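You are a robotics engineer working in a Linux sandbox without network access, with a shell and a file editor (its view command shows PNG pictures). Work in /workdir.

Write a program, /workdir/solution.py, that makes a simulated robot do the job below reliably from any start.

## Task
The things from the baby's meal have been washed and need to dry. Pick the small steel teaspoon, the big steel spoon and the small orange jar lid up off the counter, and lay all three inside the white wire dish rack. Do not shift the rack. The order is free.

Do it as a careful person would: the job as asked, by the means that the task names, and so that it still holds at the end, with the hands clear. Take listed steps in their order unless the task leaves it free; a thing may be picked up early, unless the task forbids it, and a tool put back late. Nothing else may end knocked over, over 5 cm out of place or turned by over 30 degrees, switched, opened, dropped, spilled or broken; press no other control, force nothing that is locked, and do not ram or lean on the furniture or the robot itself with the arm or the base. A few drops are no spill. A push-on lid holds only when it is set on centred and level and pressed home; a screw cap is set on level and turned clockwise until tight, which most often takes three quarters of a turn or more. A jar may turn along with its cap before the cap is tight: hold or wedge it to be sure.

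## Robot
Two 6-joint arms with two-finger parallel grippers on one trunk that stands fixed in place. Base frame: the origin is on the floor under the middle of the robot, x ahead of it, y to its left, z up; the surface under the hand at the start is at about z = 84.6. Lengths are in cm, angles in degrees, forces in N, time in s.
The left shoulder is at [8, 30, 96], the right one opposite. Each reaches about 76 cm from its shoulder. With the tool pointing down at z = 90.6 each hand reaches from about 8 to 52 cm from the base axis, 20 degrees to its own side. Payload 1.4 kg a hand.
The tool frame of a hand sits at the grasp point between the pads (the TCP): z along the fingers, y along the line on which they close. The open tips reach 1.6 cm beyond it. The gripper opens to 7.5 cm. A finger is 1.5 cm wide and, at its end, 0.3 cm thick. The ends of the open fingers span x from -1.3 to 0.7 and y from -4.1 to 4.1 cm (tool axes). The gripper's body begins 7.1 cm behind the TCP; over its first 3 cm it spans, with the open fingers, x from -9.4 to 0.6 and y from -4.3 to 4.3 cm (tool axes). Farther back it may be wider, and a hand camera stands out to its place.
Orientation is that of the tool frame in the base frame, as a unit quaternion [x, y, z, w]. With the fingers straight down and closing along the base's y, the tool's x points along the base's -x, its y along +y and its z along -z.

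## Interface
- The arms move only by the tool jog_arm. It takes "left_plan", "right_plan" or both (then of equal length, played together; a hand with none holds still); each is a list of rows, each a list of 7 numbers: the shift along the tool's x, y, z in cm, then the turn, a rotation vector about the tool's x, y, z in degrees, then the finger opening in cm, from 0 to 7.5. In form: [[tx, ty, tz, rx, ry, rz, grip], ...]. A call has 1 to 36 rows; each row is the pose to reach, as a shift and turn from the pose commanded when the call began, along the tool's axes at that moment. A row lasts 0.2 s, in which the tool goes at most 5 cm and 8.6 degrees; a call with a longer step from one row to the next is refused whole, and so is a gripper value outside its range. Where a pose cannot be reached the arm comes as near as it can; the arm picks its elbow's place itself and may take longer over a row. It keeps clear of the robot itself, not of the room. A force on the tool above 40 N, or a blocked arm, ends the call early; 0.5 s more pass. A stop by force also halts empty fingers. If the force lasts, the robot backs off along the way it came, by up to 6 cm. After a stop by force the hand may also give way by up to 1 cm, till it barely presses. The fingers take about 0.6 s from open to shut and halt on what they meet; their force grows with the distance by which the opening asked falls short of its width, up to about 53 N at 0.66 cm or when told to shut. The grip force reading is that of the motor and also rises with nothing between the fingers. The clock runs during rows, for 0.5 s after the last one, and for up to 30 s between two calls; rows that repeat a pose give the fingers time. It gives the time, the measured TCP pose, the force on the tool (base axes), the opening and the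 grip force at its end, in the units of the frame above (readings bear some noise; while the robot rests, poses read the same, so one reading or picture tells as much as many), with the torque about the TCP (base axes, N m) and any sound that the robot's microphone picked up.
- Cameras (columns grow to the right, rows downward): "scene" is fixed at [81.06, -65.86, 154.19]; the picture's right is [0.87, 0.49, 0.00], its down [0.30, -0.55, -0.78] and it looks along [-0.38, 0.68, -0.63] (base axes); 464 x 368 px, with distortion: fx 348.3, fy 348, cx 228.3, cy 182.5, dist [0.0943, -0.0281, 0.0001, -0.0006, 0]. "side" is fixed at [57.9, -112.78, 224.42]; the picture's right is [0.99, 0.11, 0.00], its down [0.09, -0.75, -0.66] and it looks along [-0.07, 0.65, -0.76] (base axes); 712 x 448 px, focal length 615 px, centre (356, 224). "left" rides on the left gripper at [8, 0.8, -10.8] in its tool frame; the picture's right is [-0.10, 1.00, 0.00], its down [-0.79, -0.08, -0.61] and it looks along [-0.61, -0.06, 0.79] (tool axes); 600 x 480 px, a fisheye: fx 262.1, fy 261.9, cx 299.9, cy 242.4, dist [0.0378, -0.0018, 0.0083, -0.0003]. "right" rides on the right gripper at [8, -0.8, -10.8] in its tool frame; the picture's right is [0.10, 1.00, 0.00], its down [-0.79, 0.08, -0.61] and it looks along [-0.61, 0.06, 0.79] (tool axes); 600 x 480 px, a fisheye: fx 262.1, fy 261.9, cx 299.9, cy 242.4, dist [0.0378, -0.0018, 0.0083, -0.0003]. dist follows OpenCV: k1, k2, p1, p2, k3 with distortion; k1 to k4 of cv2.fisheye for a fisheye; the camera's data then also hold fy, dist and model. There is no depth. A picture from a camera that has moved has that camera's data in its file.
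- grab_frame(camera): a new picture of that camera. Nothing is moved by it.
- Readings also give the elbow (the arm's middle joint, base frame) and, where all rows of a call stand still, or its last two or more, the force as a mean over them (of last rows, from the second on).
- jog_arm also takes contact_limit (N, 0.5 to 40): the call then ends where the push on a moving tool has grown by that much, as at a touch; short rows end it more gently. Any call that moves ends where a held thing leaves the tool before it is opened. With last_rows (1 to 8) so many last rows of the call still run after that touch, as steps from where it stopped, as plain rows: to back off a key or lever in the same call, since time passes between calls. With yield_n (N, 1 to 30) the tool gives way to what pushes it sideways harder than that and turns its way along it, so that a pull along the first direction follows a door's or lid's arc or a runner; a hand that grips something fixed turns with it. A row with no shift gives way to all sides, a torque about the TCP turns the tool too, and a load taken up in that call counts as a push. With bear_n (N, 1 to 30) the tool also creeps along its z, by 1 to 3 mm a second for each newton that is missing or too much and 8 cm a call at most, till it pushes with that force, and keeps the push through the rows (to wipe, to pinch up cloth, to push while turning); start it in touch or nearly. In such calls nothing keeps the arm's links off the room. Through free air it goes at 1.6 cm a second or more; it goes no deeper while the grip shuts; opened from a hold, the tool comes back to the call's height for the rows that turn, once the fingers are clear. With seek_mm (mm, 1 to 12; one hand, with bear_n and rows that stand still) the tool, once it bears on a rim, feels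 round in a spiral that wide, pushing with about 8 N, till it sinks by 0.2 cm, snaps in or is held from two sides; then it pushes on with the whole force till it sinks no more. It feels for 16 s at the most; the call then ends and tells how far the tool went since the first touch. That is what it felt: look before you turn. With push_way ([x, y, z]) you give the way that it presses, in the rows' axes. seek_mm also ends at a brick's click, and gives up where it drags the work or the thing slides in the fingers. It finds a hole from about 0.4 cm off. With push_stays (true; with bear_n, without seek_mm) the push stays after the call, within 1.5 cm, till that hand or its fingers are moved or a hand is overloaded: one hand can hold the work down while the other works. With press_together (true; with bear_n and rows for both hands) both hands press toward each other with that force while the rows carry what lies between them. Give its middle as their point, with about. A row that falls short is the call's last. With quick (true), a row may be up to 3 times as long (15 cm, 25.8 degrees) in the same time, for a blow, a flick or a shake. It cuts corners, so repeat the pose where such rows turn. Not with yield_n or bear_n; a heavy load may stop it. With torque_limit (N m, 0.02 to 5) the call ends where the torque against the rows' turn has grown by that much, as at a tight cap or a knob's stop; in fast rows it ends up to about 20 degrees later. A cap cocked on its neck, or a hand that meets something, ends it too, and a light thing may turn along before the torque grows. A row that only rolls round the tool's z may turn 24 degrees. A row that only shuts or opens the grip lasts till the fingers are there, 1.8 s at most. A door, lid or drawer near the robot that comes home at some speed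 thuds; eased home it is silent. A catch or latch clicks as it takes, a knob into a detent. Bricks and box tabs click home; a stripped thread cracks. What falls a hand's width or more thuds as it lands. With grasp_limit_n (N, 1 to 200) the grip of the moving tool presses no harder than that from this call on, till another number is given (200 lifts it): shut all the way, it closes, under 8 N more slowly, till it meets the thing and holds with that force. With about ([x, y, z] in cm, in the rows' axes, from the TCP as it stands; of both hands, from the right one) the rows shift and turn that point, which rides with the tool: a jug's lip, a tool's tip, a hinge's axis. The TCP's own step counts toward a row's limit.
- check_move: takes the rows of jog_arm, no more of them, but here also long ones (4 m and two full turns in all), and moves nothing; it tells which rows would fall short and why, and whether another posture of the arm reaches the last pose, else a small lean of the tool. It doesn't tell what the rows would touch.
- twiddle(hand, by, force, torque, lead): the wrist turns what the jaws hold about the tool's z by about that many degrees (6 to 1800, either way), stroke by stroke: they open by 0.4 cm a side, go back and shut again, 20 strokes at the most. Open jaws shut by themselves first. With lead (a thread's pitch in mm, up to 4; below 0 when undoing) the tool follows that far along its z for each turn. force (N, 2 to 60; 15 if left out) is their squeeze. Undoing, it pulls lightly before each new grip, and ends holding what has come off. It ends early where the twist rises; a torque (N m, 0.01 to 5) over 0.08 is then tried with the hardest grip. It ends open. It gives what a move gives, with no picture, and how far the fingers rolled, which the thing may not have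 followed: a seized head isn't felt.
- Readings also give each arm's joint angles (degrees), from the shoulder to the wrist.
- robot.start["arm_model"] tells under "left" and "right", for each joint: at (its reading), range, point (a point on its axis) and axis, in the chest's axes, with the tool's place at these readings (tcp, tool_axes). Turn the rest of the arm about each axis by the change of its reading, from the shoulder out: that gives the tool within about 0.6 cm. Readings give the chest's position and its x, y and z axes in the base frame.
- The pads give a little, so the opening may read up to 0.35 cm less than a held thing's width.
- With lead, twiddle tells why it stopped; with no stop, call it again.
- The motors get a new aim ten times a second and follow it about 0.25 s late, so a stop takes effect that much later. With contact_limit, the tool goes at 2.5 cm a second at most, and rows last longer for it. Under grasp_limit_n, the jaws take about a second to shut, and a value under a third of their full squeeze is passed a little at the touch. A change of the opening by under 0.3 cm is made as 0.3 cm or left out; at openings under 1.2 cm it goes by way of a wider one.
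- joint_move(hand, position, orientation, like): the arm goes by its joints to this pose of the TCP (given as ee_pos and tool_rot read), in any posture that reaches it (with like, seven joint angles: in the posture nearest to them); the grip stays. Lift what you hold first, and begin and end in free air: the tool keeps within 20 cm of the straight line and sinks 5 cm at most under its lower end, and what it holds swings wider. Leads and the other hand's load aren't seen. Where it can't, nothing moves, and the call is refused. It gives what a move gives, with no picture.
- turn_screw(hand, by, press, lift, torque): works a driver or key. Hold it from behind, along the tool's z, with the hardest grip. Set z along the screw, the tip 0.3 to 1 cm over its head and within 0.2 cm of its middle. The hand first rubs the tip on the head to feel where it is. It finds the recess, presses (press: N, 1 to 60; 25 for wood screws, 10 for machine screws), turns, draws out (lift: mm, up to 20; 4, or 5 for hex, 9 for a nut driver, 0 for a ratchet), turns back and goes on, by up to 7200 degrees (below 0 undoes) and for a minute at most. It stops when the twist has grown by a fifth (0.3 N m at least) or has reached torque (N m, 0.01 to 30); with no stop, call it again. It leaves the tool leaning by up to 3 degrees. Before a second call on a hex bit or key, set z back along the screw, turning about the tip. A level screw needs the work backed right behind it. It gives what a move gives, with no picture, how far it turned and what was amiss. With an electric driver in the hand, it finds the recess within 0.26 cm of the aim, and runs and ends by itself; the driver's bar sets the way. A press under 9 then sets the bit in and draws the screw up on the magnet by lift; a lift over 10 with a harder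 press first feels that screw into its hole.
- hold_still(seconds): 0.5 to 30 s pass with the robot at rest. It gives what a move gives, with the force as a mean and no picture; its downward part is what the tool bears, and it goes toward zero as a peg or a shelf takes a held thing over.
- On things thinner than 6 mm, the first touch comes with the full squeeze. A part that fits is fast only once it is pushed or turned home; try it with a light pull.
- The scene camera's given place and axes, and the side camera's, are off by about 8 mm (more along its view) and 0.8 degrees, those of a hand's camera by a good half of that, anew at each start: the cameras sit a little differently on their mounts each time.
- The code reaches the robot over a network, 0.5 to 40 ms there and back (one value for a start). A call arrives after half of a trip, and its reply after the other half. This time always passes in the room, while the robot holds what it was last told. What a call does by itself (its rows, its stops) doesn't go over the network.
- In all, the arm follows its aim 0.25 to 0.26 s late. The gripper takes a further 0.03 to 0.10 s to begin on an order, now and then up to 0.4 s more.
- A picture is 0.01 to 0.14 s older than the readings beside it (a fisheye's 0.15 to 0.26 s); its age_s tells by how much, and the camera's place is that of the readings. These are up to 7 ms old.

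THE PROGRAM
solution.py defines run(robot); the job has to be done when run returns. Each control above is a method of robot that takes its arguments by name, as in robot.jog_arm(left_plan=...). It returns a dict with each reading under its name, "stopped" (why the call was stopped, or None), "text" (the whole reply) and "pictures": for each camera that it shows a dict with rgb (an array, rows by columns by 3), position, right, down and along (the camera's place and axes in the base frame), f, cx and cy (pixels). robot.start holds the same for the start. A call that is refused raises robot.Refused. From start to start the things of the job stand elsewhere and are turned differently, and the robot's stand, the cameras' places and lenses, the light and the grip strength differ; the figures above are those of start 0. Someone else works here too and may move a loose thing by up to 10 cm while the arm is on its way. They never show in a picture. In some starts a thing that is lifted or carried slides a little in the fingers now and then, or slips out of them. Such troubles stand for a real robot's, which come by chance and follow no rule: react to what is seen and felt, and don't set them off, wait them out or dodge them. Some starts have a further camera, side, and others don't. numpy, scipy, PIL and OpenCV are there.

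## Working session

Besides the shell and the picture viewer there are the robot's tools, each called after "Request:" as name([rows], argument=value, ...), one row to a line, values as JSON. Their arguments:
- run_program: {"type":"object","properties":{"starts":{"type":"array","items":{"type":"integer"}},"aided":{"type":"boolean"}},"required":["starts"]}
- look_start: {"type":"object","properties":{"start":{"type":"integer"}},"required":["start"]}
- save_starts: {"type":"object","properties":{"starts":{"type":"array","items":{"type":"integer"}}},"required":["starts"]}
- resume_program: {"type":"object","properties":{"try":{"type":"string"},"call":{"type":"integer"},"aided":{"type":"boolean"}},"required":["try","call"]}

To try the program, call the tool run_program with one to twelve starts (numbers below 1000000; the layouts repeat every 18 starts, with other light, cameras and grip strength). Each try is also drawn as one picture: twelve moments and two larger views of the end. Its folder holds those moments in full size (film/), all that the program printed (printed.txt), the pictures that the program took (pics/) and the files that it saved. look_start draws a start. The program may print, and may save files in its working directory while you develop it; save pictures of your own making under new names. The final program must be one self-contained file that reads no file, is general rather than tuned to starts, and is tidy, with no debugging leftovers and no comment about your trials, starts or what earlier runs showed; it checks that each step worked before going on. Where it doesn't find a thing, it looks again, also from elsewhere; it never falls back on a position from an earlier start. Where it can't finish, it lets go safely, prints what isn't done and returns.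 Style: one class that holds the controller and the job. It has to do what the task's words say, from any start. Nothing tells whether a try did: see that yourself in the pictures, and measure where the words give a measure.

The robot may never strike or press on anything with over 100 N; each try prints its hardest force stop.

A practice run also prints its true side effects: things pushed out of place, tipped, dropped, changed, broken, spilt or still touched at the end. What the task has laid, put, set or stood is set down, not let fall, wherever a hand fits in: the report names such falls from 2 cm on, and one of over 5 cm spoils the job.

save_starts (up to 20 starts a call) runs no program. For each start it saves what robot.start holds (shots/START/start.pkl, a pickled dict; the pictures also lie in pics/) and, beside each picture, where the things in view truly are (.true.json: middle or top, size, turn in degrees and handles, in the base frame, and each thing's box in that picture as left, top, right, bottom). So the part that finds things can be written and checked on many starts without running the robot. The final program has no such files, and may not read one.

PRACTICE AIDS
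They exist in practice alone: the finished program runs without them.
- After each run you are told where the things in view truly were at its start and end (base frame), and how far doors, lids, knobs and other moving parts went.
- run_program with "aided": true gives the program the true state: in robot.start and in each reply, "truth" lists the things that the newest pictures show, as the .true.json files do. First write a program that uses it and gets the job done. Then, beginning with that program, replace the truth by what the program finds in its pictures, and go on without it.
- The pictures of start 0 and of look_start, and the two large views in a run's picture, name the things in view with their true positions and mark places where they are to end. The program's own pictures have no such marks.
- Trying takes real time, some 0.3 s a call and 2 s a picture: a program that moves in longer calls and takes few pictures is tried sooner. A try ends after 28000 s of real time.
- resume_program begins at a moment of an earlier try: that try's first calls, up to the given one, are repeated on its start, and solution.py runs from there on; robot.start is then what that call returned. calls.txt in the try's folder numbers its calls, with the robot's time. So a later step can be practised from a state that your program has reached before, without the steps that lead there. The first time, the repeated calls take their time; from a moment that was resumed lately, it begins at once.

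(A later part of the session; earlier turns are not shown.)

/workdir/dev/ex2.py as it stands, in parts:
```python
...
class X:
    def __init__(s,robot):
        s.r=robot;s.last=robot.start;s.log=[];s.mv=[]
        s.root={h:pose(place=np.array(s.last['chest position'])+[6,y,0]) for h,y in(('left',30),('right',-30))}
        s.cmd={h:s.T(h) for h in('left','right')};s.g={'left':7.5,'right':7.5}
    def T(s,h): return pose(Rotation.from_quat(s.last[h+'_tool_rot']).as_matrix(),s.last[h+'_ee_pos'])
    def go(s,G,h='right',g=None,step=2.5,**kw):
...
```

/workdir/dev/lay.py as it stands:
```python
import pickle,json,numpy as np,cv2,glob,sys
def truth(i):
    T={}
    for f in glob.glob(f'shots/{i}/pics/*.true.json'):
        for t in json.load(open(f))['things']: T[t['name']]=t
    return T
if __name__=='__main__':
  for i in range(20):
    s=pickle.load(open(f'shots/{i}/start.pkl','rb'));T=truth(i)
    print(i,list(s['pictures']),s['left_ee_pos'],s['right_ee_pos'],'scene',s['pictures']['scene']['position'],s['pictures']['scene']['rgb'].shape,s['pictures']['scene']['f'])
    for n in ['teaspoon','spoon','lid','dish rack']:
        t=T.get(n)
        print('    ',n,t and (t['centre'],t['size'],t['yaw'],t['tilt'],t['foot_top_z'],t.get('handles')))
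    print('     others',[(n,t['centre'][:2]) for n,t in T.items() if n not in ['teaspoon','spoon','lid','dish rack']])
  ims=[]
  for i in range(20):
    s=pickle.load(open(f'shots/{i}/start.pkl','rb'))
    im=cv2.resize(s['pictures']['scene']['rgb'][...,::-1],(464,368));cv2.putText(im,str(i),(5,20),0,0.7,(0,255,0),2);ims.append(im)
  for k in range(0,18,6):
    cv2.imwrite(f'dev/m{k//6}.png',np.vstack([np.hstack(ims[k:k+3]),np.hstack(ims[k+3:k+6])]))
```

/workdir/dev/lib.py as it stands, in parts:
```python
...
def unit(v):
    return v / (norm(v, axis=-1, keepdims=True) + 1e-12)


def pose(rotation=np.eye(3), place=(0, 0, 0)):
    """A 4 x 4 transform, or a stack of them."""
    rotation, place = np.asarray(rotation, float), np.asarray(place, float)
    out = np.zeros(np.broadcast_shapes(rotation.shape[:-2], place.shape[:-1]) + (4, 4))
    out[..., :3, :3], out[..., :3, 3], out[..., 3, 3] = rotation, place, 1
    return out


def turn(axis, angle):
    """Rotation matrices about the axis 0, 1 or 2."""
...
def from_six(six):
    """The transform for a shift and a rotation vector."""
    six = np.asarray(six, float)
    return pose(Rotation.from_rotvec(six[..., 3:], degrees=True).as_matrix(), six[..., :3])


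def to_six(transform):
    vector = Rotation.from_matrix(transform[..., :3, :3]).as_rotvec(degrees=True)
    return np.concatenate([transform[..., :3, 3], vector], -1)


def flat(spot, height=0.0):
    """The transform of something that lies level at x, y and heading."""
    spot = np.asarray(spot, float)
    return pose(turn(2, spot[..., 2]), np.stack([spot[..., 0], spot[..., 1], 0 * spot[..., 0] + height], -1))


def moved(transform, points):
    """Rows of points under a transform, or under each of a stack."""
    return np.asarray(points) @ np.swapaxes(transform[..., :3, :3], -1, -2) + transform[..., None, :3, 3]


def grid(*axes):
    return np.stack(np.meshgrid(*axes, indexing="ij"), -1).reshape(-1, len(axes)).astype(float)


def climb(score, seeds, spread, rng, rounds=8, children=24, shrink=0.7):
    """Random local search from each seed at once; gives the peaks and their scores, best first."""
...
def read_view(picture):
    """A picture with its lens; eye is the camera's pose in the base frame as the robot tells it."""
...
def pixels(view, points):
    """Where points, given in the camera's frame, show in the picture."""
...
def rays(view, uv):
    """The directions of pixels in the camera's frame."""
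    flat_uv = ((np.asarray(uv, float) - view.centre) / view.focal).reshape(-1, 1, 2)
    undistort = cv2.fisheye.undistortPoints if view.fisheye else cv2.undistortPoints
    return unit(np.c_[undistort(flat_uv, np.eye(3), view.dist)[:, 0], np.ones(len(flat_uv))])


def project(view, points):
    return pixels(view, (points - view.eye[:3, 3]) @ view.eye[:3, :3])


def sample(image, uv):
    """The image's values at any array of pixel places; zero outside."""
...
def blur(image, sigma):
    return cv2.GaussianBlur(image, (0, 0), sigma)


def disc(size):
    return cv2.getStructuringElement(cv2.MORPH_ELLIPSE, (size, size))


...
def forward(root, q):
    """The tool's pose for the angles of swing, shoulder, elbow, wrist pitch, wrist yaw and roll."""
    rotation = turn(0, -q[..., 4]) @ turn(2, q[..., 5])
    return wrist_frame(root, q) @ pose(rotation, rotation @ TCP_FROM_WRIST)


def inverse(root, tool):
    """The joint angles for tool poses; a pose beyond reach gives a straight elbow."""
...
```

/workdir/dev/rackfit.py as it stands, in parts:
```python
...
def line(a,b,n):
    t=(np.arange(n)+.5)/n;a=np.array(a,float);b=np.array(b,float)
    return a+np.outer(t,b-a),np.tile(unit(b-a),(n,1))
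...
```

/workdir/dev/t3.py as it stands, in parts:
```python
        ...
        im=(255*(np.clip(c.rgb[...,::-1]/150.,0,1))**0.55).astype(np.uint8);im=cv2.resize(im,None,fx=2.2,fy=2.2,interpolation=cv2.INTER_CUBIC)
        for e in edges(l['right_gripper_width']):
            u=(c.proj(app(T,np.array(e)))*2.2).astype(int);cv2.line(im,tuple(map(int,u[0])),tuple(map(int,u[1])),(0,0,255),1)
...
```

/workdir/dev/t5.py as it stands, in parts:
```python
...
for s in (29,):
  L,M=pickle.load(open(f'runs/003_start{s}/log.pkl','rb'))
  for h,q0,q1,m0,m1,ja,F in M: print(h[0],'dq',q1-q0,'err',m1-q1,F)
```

View /workdir/dev/a.png

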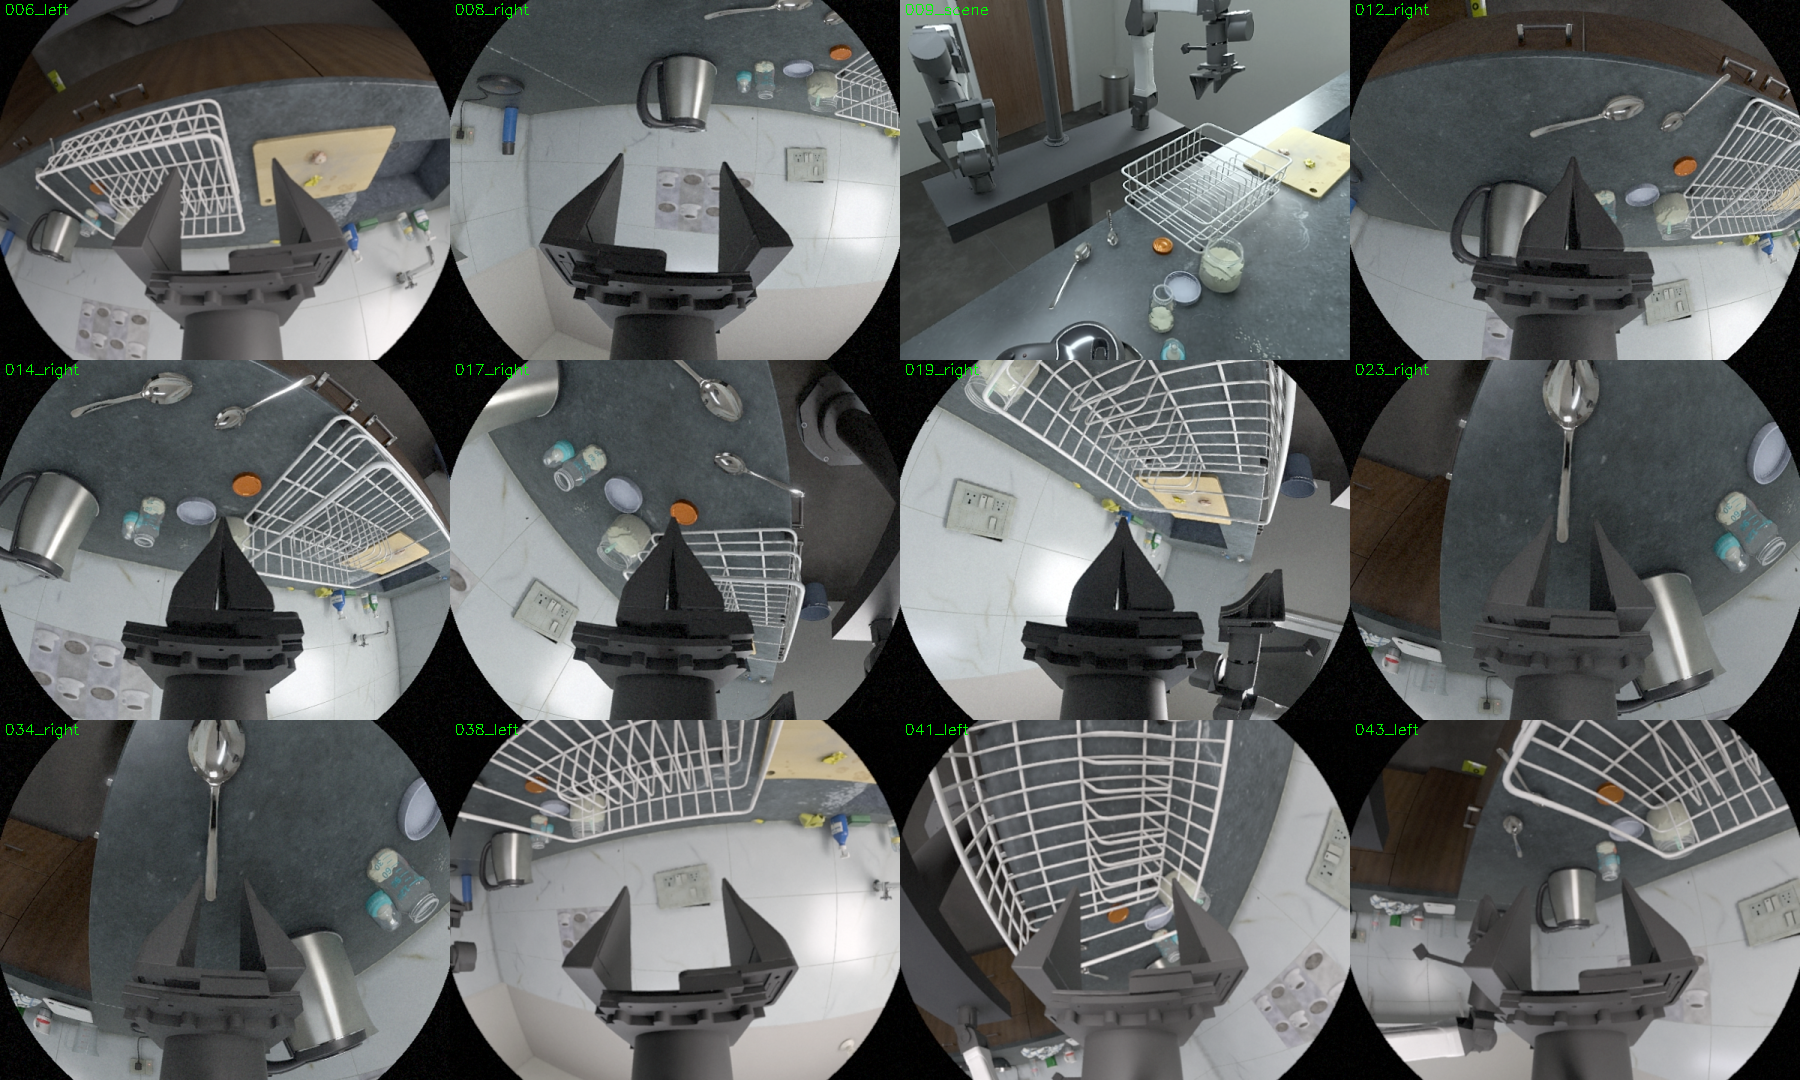

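```bash
cd /workdir; cat > src/20_rack.py <<'E'
# ---------------------------------------------------------------- the rack

# half length, half width, height and wire radius of the three loops
LOOPS = ((18.65, 14.15, 12.15, 0.35), (18.47, 13.97, 7.28, 0.2), (18.11, 13.62, 2.15, 0.28))
CORNER = 1.9
CROSS_WIRES = np.r_[15.5, 12.5, np.arange(8.5, -16, -3)]
LONG_WIRES = (-7.95, -0.28, 8.98)
HOOP_SPAN, HOOP_TOP = (-0.5, 9.45), 9.4
RACK_FLOOR = 2.3


def rack_model():
    """Points along the rack's wires, with the wire's direction and radius at each."""
    parts = []

    def wire(a, b, count, radius):
        a, b = np.array(a, float), np.array(b, float)
        points = a + np.outer((np.arange(count) + 0.5) / count, b - a)
        parts.append(np.c_[points, np.tile([*unit(b - a), radius], (count, 1))])

    for x, y, z, radius in LOOPS:
        for s in (1, -1):
            wire((CORNER - x, s * y, z), (x - CORNER, s * y, z), 28, radius)
            wire((s * x, CORNER - y, z), (s * x, y - CORNER, z), 24, radius)
            for t in (1, -1):
                arc = [(s * (x - CORNER + CORNER * np.cos(a)), t * (y - CORNER + CORNER * np.sin(a)), z)
                       for a in np.linspace(0, np.pi / 2, 5)]
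                for a, b in zip(arc, arc[1:]):
                    wire(a, b, 1, radius)
    for x in CROSS_WIRES:
        wire((x, -12, 2.13), (x, 12, 2.13), 16, 0.18)
        for s in (1, -1):
            wire((x, s * 13.5, 3), (x, s * 14.1, 11.5), 6, 0.18)
    near, far = HOOP_SPAN
    for x in CROSS_WIRES[2:] + 0.4:
        wire((x, near + 1.5, HOOP_TOP), (x, far - 1.5, HOOP_TOP), 6, 0.16)
        wire((x, near, 2.5), (x, near + 0.4, 6.5), 3, 0.16)
        wire((x, far, 2.5), (x, far - 0.4, 6.5), 3, 0.16)
    for y in LONG_WIRES:
        wire((-17, y, 1.85), (17, y, 1.85), 26, 0.2)
    rows = np.vstack(parts)
    return SimpleNamespace(points=rows[:, :3], along=rows[:, 3:6], radius=rows[:, 6])


WIRES = rack_model()


def whiteness(view):
    white = np.sqrt(view.rgb.min(2))
    return white / np.percentile(white, 99)


def wire_likeness(view):
    """A map that is high on thin white lines and about zero on average."""
    lines = cv2.morphologyEx(blur(whiteness(view), 0.6), cv2.MORPH_TOPHAT, disc(17 if view.fisheye else 7))
    lines = np.clip(lines, 0.03, 0.22) * view.free
    return (blur(lines, 1.8 if view.fisheye else 1.0) - blur(lines, 7)) * view.free


def wire_offsets(view, white, eye, reach):
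    """For each model point: whether it is in view, whether a wire shows near it, and where."""
    local = moved(inv(eye), WIRES.points)
    uv = pixels(view, local)
    tangent = unit(pixels(view, local + 0.1 * WIRES.along @ eye[:3, :3]) - uv)
    normal = np.c_[-tangent[:, 1], tangent[:, 0]]
    half = WIRES.radius * view.focal[0] / norm(local, axis=1)
    steps = np.linspace(-reach, reach, int(reach * 8) + 1)

    def profile(side):
        return sample(white, uv[:, None] + (steps + side[:, None])[..., None] * normal[:, None])

    middle = (profile(0 * half) + profile(0.6 * half) + profile(-0.6 * half)) / 3
    left, right = profile(half + 1.5), profile(-half - 1.5)
    ridge = middle - (left + right) / 2
    rows, peak = np.arange(len(uv)), (ridge * np.exp(-0.5 * (steps / reach) ** 2)).argmax(1)
    for _ in range(3):
        peak = np.clip(peak, 1, len(steps) - 2)
        peak += np.argmax([ridge[rows, peak + k] for k in (-1, 0, 1)], 0) - 1
    shown = sample(view.free, uv) > 0.99
    found = shown & (peak > 0) & (peak < len(steps) - 1)
    found &= ((middle - np.maximum(left, right))[rows, peak] > 0.04)
    found &= np.abs(left - right)[rows, peak] < 0.7 * ridge[rows, peak]
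    return shown, found, uv + steps[peak, None] * normal, normal


def snap_to_wires(view, white, eye):
    """Refines a camera's pose on the wires; gives it with the share and count of points that fit."""
    for reach in np.array([3, 2.5, 2, 1.5, 1.5]) * (1.6 if view.fisheye else 1):
        shown, found, uv, normal = wire_offsets(view, white, eye, reach)
        if found.sum() < 30:
            return SimpleNamespace(eye=eye, share=0.0, count=0, information=np.zeros((6, 6)))
        nudged = eye @ from_six(np.r_[np.zeros((1, 6)), 1e-3 * np.eye(6)])
        miss = ((pixels(view, moved(inv(nudged), WIRES.points[found])) - uv[found]) * normal[found]).sum(-1)
        miss, slope, step = miss[0], (miss[1:] - miss[0]).T / 1e-3, np.zeros(6)
        for _ in range(5):
            weight = 1 / (1 + ((miss + slope @ step) / (reach / 4)) ** 2)
            information = slope.T @ (slope * weight[:, None])
            step = -np.linalg.solve(information + 0.3 * np.eye(6), slope.T @ (weight * miss))
        eye = eye @ from_six(step)
    count = int((np.abs(miss + slope @ step) < (0.9 if view.fisheye else 0.6)).sum())
    return SimpleNamespace(eye=eye, share=count / shown.sum(), count=count, information=information)


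def register(view, spread, rng):
    """The camera's true pose near view.eye, found on the rack's wires; None if they do not show."""
    shown = sample(view.free, project(view, WIRES.points)) > 0.5
    if shown.sum() < 120:
        return None
    points = WIRES.points[shown][::max(1, shown.sum() // 220)]
    likeness, white = wire_likeness(view), whiteness(view)

    def score(six):
        local = moved(inv(view.eye @ from_six(six)), points).astype(np.float32)
        return sample(likeness, pixels(view, local)).sum(1)

    for count, width in ((1500, 1.0), (8000, 1.6)):
        trial = rng.normal(size=(count, 6)) * spread * width
        peaks, _ = climb(score, trial[np.argsort(-score(trial))[:count // 130]], np.repeat([0.35, 0.7], 3), rng,
                         rounds=10, children=40, shrink=0.85)
        fit = max((snap_to_wires(view, white, view.eye @ from_six(six)) for six in peaks[:6]), key=lambda f: f.count)
        fit = snap_to_wires(view, white, fit.eye)
        if fit.share > 0.45 and fit.count > 70:
            return fit
    return None


def find_rack(view, counter):
    """Searches a fixed camera's picture for the rack; gives the fit of the camera's pose to it, or None."""
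    cell, half = 0.5, 50
    xs, ys = np.arange(5, 110, cell), np.arange(-70, 80, cell)
    likeness, white = wire_likeness(view), whiteness(view)
    layers = []
    for z in (2.1, LOOPS[1][2], HOOP_TOP, LOOPS[0][2]):
        plan = sample(likeness, project(view, grid(xs, ys, [counter + z]))).reshape(len(xs), len(ys))
        layers.append((blur(plan, 0.7), WIRES.points[np.abs(WIRES.points[:, 2] - z) < 0.3]))
    guesses = []
    for heading in range(0, 360, 2):
        total = 0
        for plan, points in layers:
            stencil = np.zeros((2 * half + 1, 2 * half + 1), np.float32)
            cells = np.rint(points @ turn(2, heading).T / cell).astype(int) + half
            stencil[cells[:, 0], cells[:, 1]] = 1
            total = total + cv2.matchTemplate(plan, stencil, cv2.TM_CCORR)
        i, j = np.unravel_index(total.argmax(), total.shape)
        guesses.append((total[i, j], xs[i + half], ys[j + half], heading))
    fits = [snap_to_wires(view, white, inv(flat([x, y, heading + flip], counter)) @ view.eye)
            for _, x, y, heading in sorted(guesses, reverse=True)[:6] for flip in (0, 180)]
    fit = snap_to_wires(view, white, max(fits, key=lambda f: f.count).eye)
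    return fit if fit.share > 0.27 and fit.count > 200 else None


E
cat > src/45_hand.py <<'E'
# ---------------------------------------------------------------- the hand

FINGER_EDGE = np.array([(0.7, 0, 1.7), (0.7, 0.3, 1.7), (-0.6, 0, 1.7), (-2.4, 0, -0.3), (-4.8, 0, -4), (0.7, 0.9, -0.6),
                        (0.6, 2.6, -4.6), (0.6, 2.6, -6.5), (-9, 2.6, -6.5), (-9, 0, -6.5)])


def open_pixels(view, mount, opening):
    """The part of a hand camera's picture that shows the room, not the hand or the lens's rim."""
    rows, columns = np.indices(view.free.shape)
    free = (np.hypot(columns - view.centre[0], rows - view.centre[1]) < 1.14 * view.focal[0]).astype(np.uint8)
    solids = [(FINGER_EDGE + [0, opening / 2, 0]) * [1, s, 1] for s in (1, -1)]
    solids += [grid([-9, 0.7], np.linspace(-4.8, 4.8, 5), [-8.5, -6]), grid([-7, -1.5], [-3, 3], [-16, -8])]
    for solid in solids:
        outline = cv2.convexHull(pixels(view, moved(inv(mount), solid)).astype(np.int32))
        cv2.fillConvexPoly(free, outline, 0)
    return cv2.erode(free, disc(7)).astype(np.float32)


def mount_shift(view, mount, opening):
    """How far a hand camera sits from its told place, by the dark fingertips before a light wall."""
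    tips = np.array([[0.55, s * (opening / 2 + 0.1), 1.6] for s in (-1, 1)])
    grey = blur(np.sqrt(view.rgb.mean(2)), 0.7)
    seen = []
    for u, v in np.rint(pixels(view, moved(inv(mount), tips))).astype(int):
        patch = cv2.resize(grey[v - 35:v + 55, u - 40:u + 40], None, fx=4, fy=4, interpolation=cv2.INTER_CUBIC)
        dark, light = np.percentile(patch[-80:], 25), np.median(patch[:160])
        _, labels, stats, _ = cv2.connectedComponentsWithStats((patch < 0.45 * dark + 0.55 * light).astype(np.uint8))
        if light < 1.2 * dark or len(stats) < 2:
            return None
        rows, columns = np.nonzero(labels == 1 + stats[1:, cv2.CC_STAT_AREA].argmax())
        if rows.min() < 8 or np.ptp(columns[rows < rows.min() + 40]) > 64:
            return None
        seen.append([u - 40.4 + columns[rows < rows.min() + 5].mean() / 4, v - 35.5 + rows.min() / 4])
    sight = rays(view, seen) @ mount[:3, :3].T
    across = np.eye(3) - sight[:, :, None] * sight[:, None]
    place = np.linalg.solve(across.sum(0), np.einsum("nij,nj->i", across, tips))
    miss = norm(np.einsum("nij,nj->ni", across, tips - place), axis=1).max()
    shift = place - mount[:3, 3]
    return shift if miss < 0.15 and norm(shift) < 1.8 else None


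E
cat > dev/mk.sh <<'E'
cd /workdir; cat src/[1-7]*.py > dev/lib.py
E
sh dev/mk.sh
cat > dev/t6.py <<'E'
import sys;sys.path.insert(0,'dev')
from lib import *
from lay import truth
import pickle,time
np.set_printoptions(precision=2,suppress=True,linewidth=200,formatter={'float':lambda x:'%6.2f'%x})
for i in range(20):
    s=pickle.load(open(f'shots/{i}/start.pkl','rb'));t=truth(i)['dish rack'];W=flat([*t['centre'][:2],t['yaw']],t['foot_top_z'][0]);o=''
    for c in('scene','side'):
        v=read_view(s['pictures'][c]);t0=time.time();f=find_rack(v,85)
        o+=f' {time.time()-t0:.1f}s '+(f'{f.share:.2f} {to_six(inv(W)@v.eye@inv(f.eye))}' if f else 'None')
    print(i,o)
E
python3 dev/t6.py
```

```text
0  0.7s 0.36 [  0.96  -1.16   0.87  -0.34   0.28  -0.02] 0.7s 0.51 [  0.30   0.34   0.51  -0.01   0.09  -0.54]
1  0.7s 0.69 [ -1.16  -0.81   2.15  -0.36   0.77   0.08] 0.8s 0.45 [ -1.54   0.19   0.73   0.11   0.82  -0.61]
2  0.7s 0.51 [ -0.29   1.38   0.14   1.43  -0.08   0.00] 0.7s 0.65 [ -0.11  -0.52   0.44  -0.47  -0.10  -0.68]
3  0.7s 0.52 [  0.15  -0.37   0.55  -0.25  -0.08  -0.16] 0.7s 0.55 [  0.80   0.03   0.62  -0.01  -0.27   0.07]
4  0.7s 0.50 [ -0.62   0.18   1.40   0.15   1.21   0.24] 0.7s 0.45 [  1.45   1.06   0.97   0.51  -0.12   0.54]
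5  0.7s 0.69 [  0.60   0.64  -1.32   0.65   0.34   0.35] 0.8s 0.57 [ -0.51  -0.76   0.91  -0.12   0.46   0.37]
6  0.9s 0.54 [  0.41   0.21  -0.54   0.74   0.06   0.44] 0.8s 0.49 [ -0.91  -0.23  -0.17  -0.10   0.23  -0.33]
7  0.8s 0.65 [  0.77  -0.86  -0.20  -0.56  -0.36   0.41] 0.8s 0.56 [  0.30  -0.92   0.15  -0.40  -0.20   0.03]
8  0.8s 0.66 [  0.27  -1.46   0.44  -0.56   0.17   0.27] 0.8s 0.60 [ -0.48  -1.04   0.16  -0.53   0.18  -0.05]
9  0.8s 0.52 [ -1.13  -0.75   1.34  -0.64   0.28   0.42] 0.8s 0.62 [ -0.84   0.32   0.81   0.18   0.58   0.12]
10  0.8s 0.56 [  0.37  -0.19   2.70  -1.16   0.60   0.37] 0.8s 0.56 [ -0.20  -0.77   1.03  -0.20   0.91   0.95]
11  0.8s 0.54 [  0.29   0.39   1.28   0.07   0.13  -0.05] 0.8s 0.65 [ -0.21   0.33   0.94  -0.02   0.20   0.11]
12  0.8s 0.53 [  0.27   0.63   0.93   0.23  -0.04  -0.69] 0.8s 0.48 [ -0.53   0.25  -0.18   0.59   0.35   0.29]
13  0.8s 0.64 [  0.48  -0.95  -0.33  -0.11   0.51   0.39] 0.8s 0.57 [  0.04  -0.76   0.71  -0.22   0.61   0.47]
14  0.8s 0.54 [  2.36  -1.51  -0.96   0.17  -1.17   0.55] 0.8s 0.54 [  0.13   0.16   0.28   0.15   0.27  -0.15]
15  0.8s 0.64 [ -0.34   0.71   0.87   0.09  -0.01  -1.00] 0.8s 0.48 [  1.32  -0.59  -0.06   0.05  -0.26  -0.18]
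16  0.8s 0.59 [  1.28   1.08   0.39  -0.01  -0.79   0.30] 0.8s 0.58 [ -0.04   0.22   0.83   0.01  -0.26   0.57]
17  0.8s 0.45 [  0.46   0.50   2.05   0.77   0.22   0.21] 0.8s 0.51 [  0.03   0.41   0.16   0.04  -0.21  -0.08]
18  0.8s 0.68 [  0.64   0.40   0.01  -0.17  -0.43  -0.75] 0.8s 0.51 [ -1.17  -0.70   1.10   0.02   1.00   0.25]
19  0.8s 0.59 [  0.44  -0.74   0.40   0.02  -0.17   0.23] 0.8s 0.67 [  0.48   0.60   0.56   0.05  -0.19   0.03]
```

```bash
cd /workdir; cat > dev/t7.py <<'E'
import sys;sys.path.insert(0,'dev')
from lib import *
import pickle,time,glob
np.set_printoptions(precision=2,suppress=True,linewidth=200,formatter={'float':lambda x:'%6.2f'%x})
rng=np.random.default_rng(0)
for d in sys.argv[1:]:
    L,M=pickle.load(open(d+'/log.pkl','rb'));print(d)
    T={}
    for c,tag,r,l,k in L[::-1]:T|={t['name']:t for t in r['truth']}
    t=T['dish rack'];W=flat([*t['centre'][:2],t['yaw']],t['foot_top_z'][0]);mount={};out=[]
    tool=lambda l,h:pose(Rotation.from_quat(l[h+'_tool_rot']).as_matrix(),l[h+'_ee_pos'])
    for c,tag,r,l,k in L:
        if tag=='cal':
            v=read_view(r['pictures'][c]);m=inv(tool(l,c))@v.eye;s=mount_shift(v,m,7.5);print(c,'mount',m[:3,3],s);mount[c]=pose(place=s if s is not None else [0,0,0])@m
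    for h in('right','left'):
      obs=[];root=pose(place=np.array(l['chest position'])+[6,30 if h=='left' else -30,0])
      for c,tag,r,l,k in L:
        if c!=h:continue
        v=read_view(r['pictures'][c]);v.free=open_pixels(v,mount[c],l[c+'_gripper_width']);v.eye=inv(W)@tool(l,c)@mount[c];t0=time.time()
        f=register(v,np.repeat([.8,2.2],3),rng)
        if f is None:print(c,tag,None);continue
        v.eye=f.eye;out.append((c,tag,v))
        E=W@f.eye@inv(mount[c]);q=inverse(root,tool(l,c));obs.append((q,E))
        print(c[0],tag.ljust(5),f'{time.time()-t0:.1f}s {f.share:.2f} {f.count:4d}','tool',to_six(inv(tool(l,c))@E),'dq',inverse(root,E)-q,'dir',np.sign(M[k-1][2]-M[k-1][1]).astype(int),'sd',np.sqrt(np.diag(inv(f.information))).max().round(2))
      res=lambda x:np.r_[np.concatenate([to_six(inv(flat([0,0,x[6]])@inv(W)@forward(root,q+x[:6]))@inv(W)@E)*[1,1,1,.3,.3,.3] for q,E in obs]),.03*x]
      x=least_squares(res,np.zeros(7)).x;print(' offsets',x);print(res(x)[:-7].reshape(-1,6)/[1,1,1,.3,.3,.3])
    pickle.dump((out,W,T),open(d+'/views.pkl','wb'))
E
python3 dev/t7.py runs/003_*
```

```text
runs/003_start21
right mount [  8.06  -0.78 -10.89] [ -0.08  -0.28   0.61]
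left mount [  8.07   0.72 -10.81] [ -0.30   0.01   0.49]
r cal   0.2s 0.61  182 tool [  0.54   0.30  -0.17  -1.88  -0.42   1.83] dq [ -1.41  -1.34   1.76  -0.55   3.06   1.04] dir [-1 -1  1 -1  1 -1] sd 0.43
r sv    0.2s 0.60  413 tool [  0.42   0.14  -0.10  -1.95  -0.16   2.24] dq [ -0.95  -1.22   1.65  -0.57   2.15   1.32] dir [ 1  1 -1  1 -1  1] sd 0.09
r sv    0.2s 0.52  412 tool [  0.49   0.08  -0.19  -1.44   0.20   2.21] dq [ -0.71  -1.29   1.93  -0.43   1.69   1.54] dir [ 1  1 -1 -1  1 -1] sd 0.08
r sv    0.2s 0.52  101 tool [  0.37   0.32  -0.08  -1.51  -0.75   2.05] dq [ -0.84  -0.55   0.54   0.45   1.88   1.29] dir [ 1 -1  1 -1 -1 -1] sd 0.26
r over  0.2s 0.50  364 tool [  0.81   0.02  -0.47  -1.48   0.53   1.51] dq [ -0.88  -2.29   3.88  -0.60   1.87   0.86] dir [ 1  1 -1 -1  1  1] sd 0.09
 offsets [ -0.85  -0.97   1.26   0.24   1.98   1.37   0.14]
[[ -0.02   0.01  -0.11  -0.45  -0.75  -0.05]
 [ -0.07   0.01   0.03  -0.13  -0.68   0.15]
 [  0.04   0.07   0.06   0.29  -0.32   0.16]
 [ -0.10  -0.07  -0.02   0.16   0.05   0.05]
 [  0.44   0.06  -0.11   0.09   0.50  -0.37]]
l park  0.2s 0.51  313 tool [  0.14  -0.14  -0.24   1.55   0.25  -2.20] dq [  1.12   0.36  -0.83   1.16  -1.67  -1.05] dir [-1  1 -1  1  1 -1] sd 0.1
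l cal   0.2s 0.60  367 tool [  0.63   0.11  -0.09   1.12   0.88  -1.81] dq [  1.31  -0.49   0.84   0.50  -2.20  -1.04] dir [-1 -1  1 -1  1 -1] sd 0.08
l over  0.2s 0.59  355 tool [  0.53  -0.17   0.01   1.63  -0.32  -1.79] dq [  1.15   0.44  -0.98   1.63  -1.56  -0.85] dir [-1  1 -1  1  1  1] sd 0.12
l stage 0.2s 0.66  216 tool [  0.71   0.30  -0.19   1.05   1.12  -1.73] dq [  1.12  -0.46   0.81   0.93  -1.62  -0.74] dir [-1  1 -1 -1 -1 -1] sd 0.14
 offsets [  1.06  -0.01  -0.05   1.11  -1.54  -1.28  -0.37]
[[ -0.17  -0.08  -0.15  -0.04  -0.39  -0.16]
 [  0.24  -0.08  -0.02   0.17  -0.20  -0.13]
 [ -0.06   0.19  -0.07  -0.01   0.16   0.00]
 [  0.16   0.08   0.04  -0.16   0.20   0.17]]
runs/003_start29
right mount [  8.03  -0.77 -10.88] [ -0.32   0.19   0.13]
left mount [  8.12   0.68 -10.81] [  0.28   0.18  -0.32]
r cal   0.2s 0.80  115 tool [  0.03  -0.24  -1.28   1.15  -3.43   2.62] dq [ -1.22  -4.38   2.87  -1.94   0.11   2.42] dir [-1 -1  1 -1  1 -1] sd 0.74
r sv    0.2s 0.58  340 tool [  0.20   0.13  -0.44   1.26  -3.68   2.68] dq [  0.49  -4.29   4.90  -4.27  -1.44   3.12] dir [ 1  1 -1  1 -1  1] sd 0.11
r sv    0.2s 0.52  426 tool [  0.07   0.56  -0.61   1.62  -3.40   2.46] dq [  1.19  -4.62   6.34  -5.09  -2.13   3.54] dir [ 1  1 -1 -1  1 -1] sd 0.08
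r sv    0.2s 0.45  123 tool [ -0.27   0.32  -0.83   3.38  -1.29   2.89] dq [  1.14  -3.66   4.54  -4.03  -2.00   3.57] dir [ 1 -1  1 -1 -1 -1] sd 0.21
r over  0.2s 0.55  363 tool [ -0.50   0.81  -0.77   2.50  -2.30   2.11] dq [  1.54  -5.62   9.63  -6.95  -2.85   3.16] dir [ 1  1 -1 -1  1  1] sd 0.1
right hover None
right hover None
 offsets [  0.69  -1.88   1.83  -2.66  -1.48   2.28  -1.02]
[[ -0.19  -0.49  -0.25  -0.80  -0.84   0.52]
 [ -0.18  -0.23   0.01  -0.30  -0.95   0.08]
 [  0.23   0.02   0.04   0.01  -0.69  -0.11]
 [  0.04   0.00  -0.01   0.38  -0.48   0.00]
 [  0.64   0.56  -0.06   0.03  -0.25  -0.35]]
l park  0.2s 0.52  345 tool [  0.23   0.08  -0.36   0.39  -1.29  -0.46] dq [  0.90  -1.38   0.57  -0.29  -0.89   0.35] dir [-1  1 -1  1  1 -1] sd 0.09
l cal   0.2s 0.60  319 tool [  0.34  -0.02  -0.72  -0.05  -1.23  -0.41] dq [ -0.05  -2.57   2.29  -0.96   0.11  -0.43] dir [-1 -1  1 -1  1 -1] sd 0.13
l over  0.2s 0.63  380 tool [  0.14  -0.09  -0.40  -0.71  -0.59  -0.64] dq [  0.10  -1.44   1.41  -0.89  -0.15  -0.42] dir [-1  1 -1  1  1  1] sd 0.12
l stage 0.2s 0.68  203 tool [  0.25  -0.05  -0.42  -0.17  -0.59   0.03] dq [ -0.04  -1.75   2.27  -1.12   0.14  -0.04] dir [-1  1 -1 -1 -1 -1] sd 0.19
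 offsets [  0.14  -1.52   1.33  -0.57  -0.18  -0.29  -0.09]
[[ -0.12   0.16  -0.25   0.42  -0.51  -0.16]
 [  0.17  -0.05  -0.30  -0.19  -0.47  -0.08]
 [ -0.08   0.05   0.09  -0.16  -0.05  -0.20]
 [  0.20  -0.03   0.21  -0.24   0.18   0.32]]
runs/003_start32
right mount [  8.04  -0.81 -10.90] [ -0.18   0.02   0.06]
left mount [  8.08   0.66 -10.80] [ -0.18  -0.35   0.85]
r cal   0.2s 0.64  222 tool [  0.72   0.43   0.82  -2.67   1.58   0.13] dq [ -0.68   1.21   0.79  -0.06   3.04  -0.59] dir [-1 -1  1 -1  1 -1] sd 0.31
r sv    0.2s 0.55  382 tool [  0.06  -0.08   0.02  -2.19   1.79   0.14] dq [ -1.11   1.80  -2.37   2.43   2.38  -1.00] dir [ 1  1 -1  1 -1  1] sd 0.09
r sv    0.2s 0.52  412 tool [  0.52  -0.44   0.10  -1.69   2.22  -0.03] dq [ -1.26   1.46  -1.96   2.78   2.08  -1.27] dir [ 1  1 -1 -1  1 -1] sd 0.08
r sv    0.2s 0.70  111 tool [  0.46  -0.23   0.36  -3.18   0.33  -0.21] dq [ -1.49   2.67  -4.05   3.78   2.45  -1.43] dir [ 1 -1  1 -1 -1 -1] sd 0.29
r over  0.2s 0.63  458 tool [  1.40  -0.45  -0.15  -2.52   2.17  -0.62] dq [ -1.62   0.37  -0.52   3.11   2.76  -1.94] dir [ 1  1 -1 -1  1  1] sd 0.08
right hover None
right hover None
 offsets [ -1.00  -0.34   0.84   1.72   2.08   0.00   1.21]
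[[  0.26   0.41   0.02  -0.22  -0.40  -0.11]
 [ -0.10   0.18  -0.11  -0.05  -0.42   0.28]
 [ -0.02   0.04   0.01   0.47   0.01   0.13]
 [ -0.30  -0.30   0.01  -0.11   0.27   0.19]
 [  0.29  -0.26  -0.07   0.32   0.80  -0.56]]
l park  0.2s 0.55  376 tool [  0.28   0.44  -0.63  -0.65  -4.33  -1.44] dq [  1.83  -4.06   2.52  -2.71  -0.86   0.04] dir [-1  1 -1  1  1 -1] sd 0.08
l cal   0.2s 0.58  300 tool [ -0.33  -0.18  -1.83  -0.02  -4.33  -1.88] dq [ -0.27  -5.41   3.54  -2.45   0.37  -1.94] dir [-1 -1  1 -1  1 -1] sd 0.13
l over  0.2s 0.63  389 tool [ -0.16  -0.42  -1.02  -3.14  -2.58  -2.33] dq [ -0.50  -5.03   5.87  -4.87  -0.18  -2.22] dir [-1  1 -1  1  1  1] sd 0.11
l stage 0.2s 0.73  194 tool [ -0.30  -0.83  -1.17  -0.00  -3.82  -1.40] dq [ -0.87  -4.82   5.79  -4.82   0.29  -2.28] dir [-1 -1 -1 -1 -1 -1] sd 0.18
 offsets [ -0.53  -4.04   3.36  -2.95   0.51  -2.60  -0.60]
[[  0.10   0.61  -0.42   0.37  -0.90  -0.17]
 [ -0.11   0.08  -0.78  -0.56  -0.72   0.19]
 [ -0.05  -0.36   0.41  -0.01  -0.52  -0.24]
 [  0.22  -0.25   0.52   0.03  -0.24   0.13]]
```

```bash
cd /workdir; python3 - <<'E'
import re
s=open('dev/t7.py').read()
a=s.index("      res=lambda");b=s.index("    pickle.dump((out")
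s=s[:a]+'''      for nm,sd in(('joint+base',[3]*6+[.3]+[3]*3+[.05]*3+[.4]*3),('joint+tool',[3]*6+[.3]+[.03]*3+[3]*3+[.4]*3)):
        def res(x):
            x=x*sd
            return np.r_[np.concatenate([to_six(inv(flat([0,0,x[6]])@inv(W)@pose(place=x[7:10])@forward(root,q+x[:6])@from_six(x[10:]))@inv(W)@E)/[.1,.1,.1,.3,.3,.3] for q,E in obs]),x/sd]
        x=least_squares(res,np.zeros(16)).x;print(h[0],nm,(x*sd)[:13],'rms',np.sqrt(((res(x)[:-16].reshape(-1,6)*[.1,.1,.1,.3,.3,.3])**2).mean(0)))
'''+s[b:]
s=s.replace("        print(c[0],tag","        if 0:print(c[0],tag").replace("obs.append((q,E))","f.count>190 and obs.append((q,E))")
open('dev/t8.py','w').write(s)
E
python3 dev/t8.py runs/003_* | grep -v mount; python3 - <<'E'
import pickle,numpy as np
np.set_printoptions(precision=1,suppress=True)
for s in(29,32):
  L,M=pickle.load(open(f'/workdir/runs/003_start{s}/log.pkl','rb'))
  for m in M:
    if m[4][2]<50:print(m[2],m[4],m[5])
E
```

```text
runs/003_start21
r joint+base [ -0.76  -0.31  -2.97   3.60   1.68   1.37  -0.01   0.14   0.03  -1.46   0.00   0.01  -0.01] rms [  0.06   0.04   0.02   0.18   0.44   0.24]
r joint+tool [ -1.26  -0.85   3.02  -1.70   1.64   0.97   0.13  -0.00  -0.01  -0.00  -0.00   0.51  -0.85] rms [  0.03   0.05   0.05   0.18   0.40   0.20]
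l joint+base [  0.39  -0.27   0.07   1.45  -1.28  -1.39   0.00   0.36   0.32  -0.07   0.03   0.02  -0.04] rms [  0.13   0.06   0.10   0.12   0.26   0.14]
l joint+tool [  0.94   0.66   0.27  -0.04  -1.53  -1.20  -0.15   0.01  -0.00   0.00   0.24   0.02  -0.64] rms [  0.05   0.06   0.07   0.12   0.23   0.13]
runs/003_start29
right hover None
right hover None
r joint+base [ -0.34   0.84  -4.78   0.83  -1.42   2.14  -0.02  -1.66   0.42  -1.27   0.01   0.01  -0.01] rms [  0.05   0.02   0.05   0.12   0.29   0.16]
r joint+tool [  1.89  -1.17   3.18  -5.09  -2.50   3.68  -0.31  -0.01  -0.01  -0.00   0.68  -0.57  -1.24] rms [  0.02   0.15   0.02   0.46   0.31   0.42]
l joint+base [  0.33  -0.55  -0.03  -0.15  -0.37   0.03   0.00  -0.39  -0.00  -0.17   0.03   0.02  -0.06] rms [  0.17   0.08   0.11   0.23   0.30   0.20]
l joint+tool [  0.07  -0.47   1.50  -1.77  -0.19  -0.21   0.10  -0.02   0.00  -0.00   0.24  -0.01  -0.82] rms [  0.07   0.07   0.09   0.25   0.29   0.20]
runs/003_start32
right hover None
right hover None
r joint+base [  0.12  -0.65  -1.66   4.72   1.80  -0.04   0.02   1.53  -0.57  -1.20   0.02   0.02  -0.01] rms [  0.05   0.04   0.05   0.29   0.46   0.31]
r joint+tool [ -2.14  -0.60   1.78   0.99   2.20  -1.06   1.10   0.02   0.01   0.00  -0.15   0.91  -0.18] rms [  0.07   0.08   0.09   0.47   0.40   0.23]
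l joint+base [  0.24  -0.66  -0.71  -2.50  -0.48  -1.45   0.00  -1.67   0.24  -0.32   0.01   0.01  -0.05] rms [  0.15   0.10   0.11   0.13   0.23   0.10]
l joint+tool [ -0.59  -2.53   2.99  -3.52   0.70  -2.38  -0.29  -0.08   0.03  -0.01   0.12  -0.02  -0.84] rms [  0.22   0.36   0.39   0.34   0.29   0.18]
[ 45.7  40.   39.4  54.4   1.8 -18.5] [ 45.6  40.4  37.8  55.8   1.6 -18.8] [45.6, 40.6, 0.0, 37.5, 56.0, 88.4, -18.8]
[ 45.3  38.4  42.1  53.3   2.1 -18.8] [ 45.1  38.7  41.1  54.1   1.9 -19.1] [45.1, 38.6, 0.0, 41.3, 54.0, 88.1, -19.1]
```

```bash
cd /workdir
cat > dev/t9.py <<'E'
import sys;sys.path.insert(0,'dev')
from lib import *
import pickle,glob
rows=[]
for d in sorted(glob.glob('runs/003_*')):
    V,W,T=pickle.load(open(d+'/views.pkl','rb'))
    for c,tag,v in V[1:3]:
        o=[]
        for n in('teaspoon','spoon'):
            t=T[n];F=inv(W)@flat([*t['centre'][:2],t['yaw']],W[2,3]);L=8.5 if n=='teaspoon' else 11
            xs=np.arange(-L,L,.025);ys=np.arange(2.5,-2.5,-.025)
            im=sample(v.rgb,project(v,moved(F,grid(xs,ys,[.7])))).reshape(len(xs),len(ys),3).transpose(1,0,2)
            im=np.ascontiguousarray((255*im[...,::-1]**.6).astype('u1'))
            for x in range(-10,11):cv2.line(im,(int((x+L)*40),190 if x else 175),(int((x+L)*40),200),(0,255,0),1)
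            cv2.putText(im,str((inv(F)@v.eye)[:3,3].round()),(3,15),0,.5,(0,255,0));o.append(im)
        rows.append(np.hstack(o))
cv2.imwrite('dev/a.png',np.vstack(rows))
E
python3 dev/t9.py
```

```text
(no output)
```

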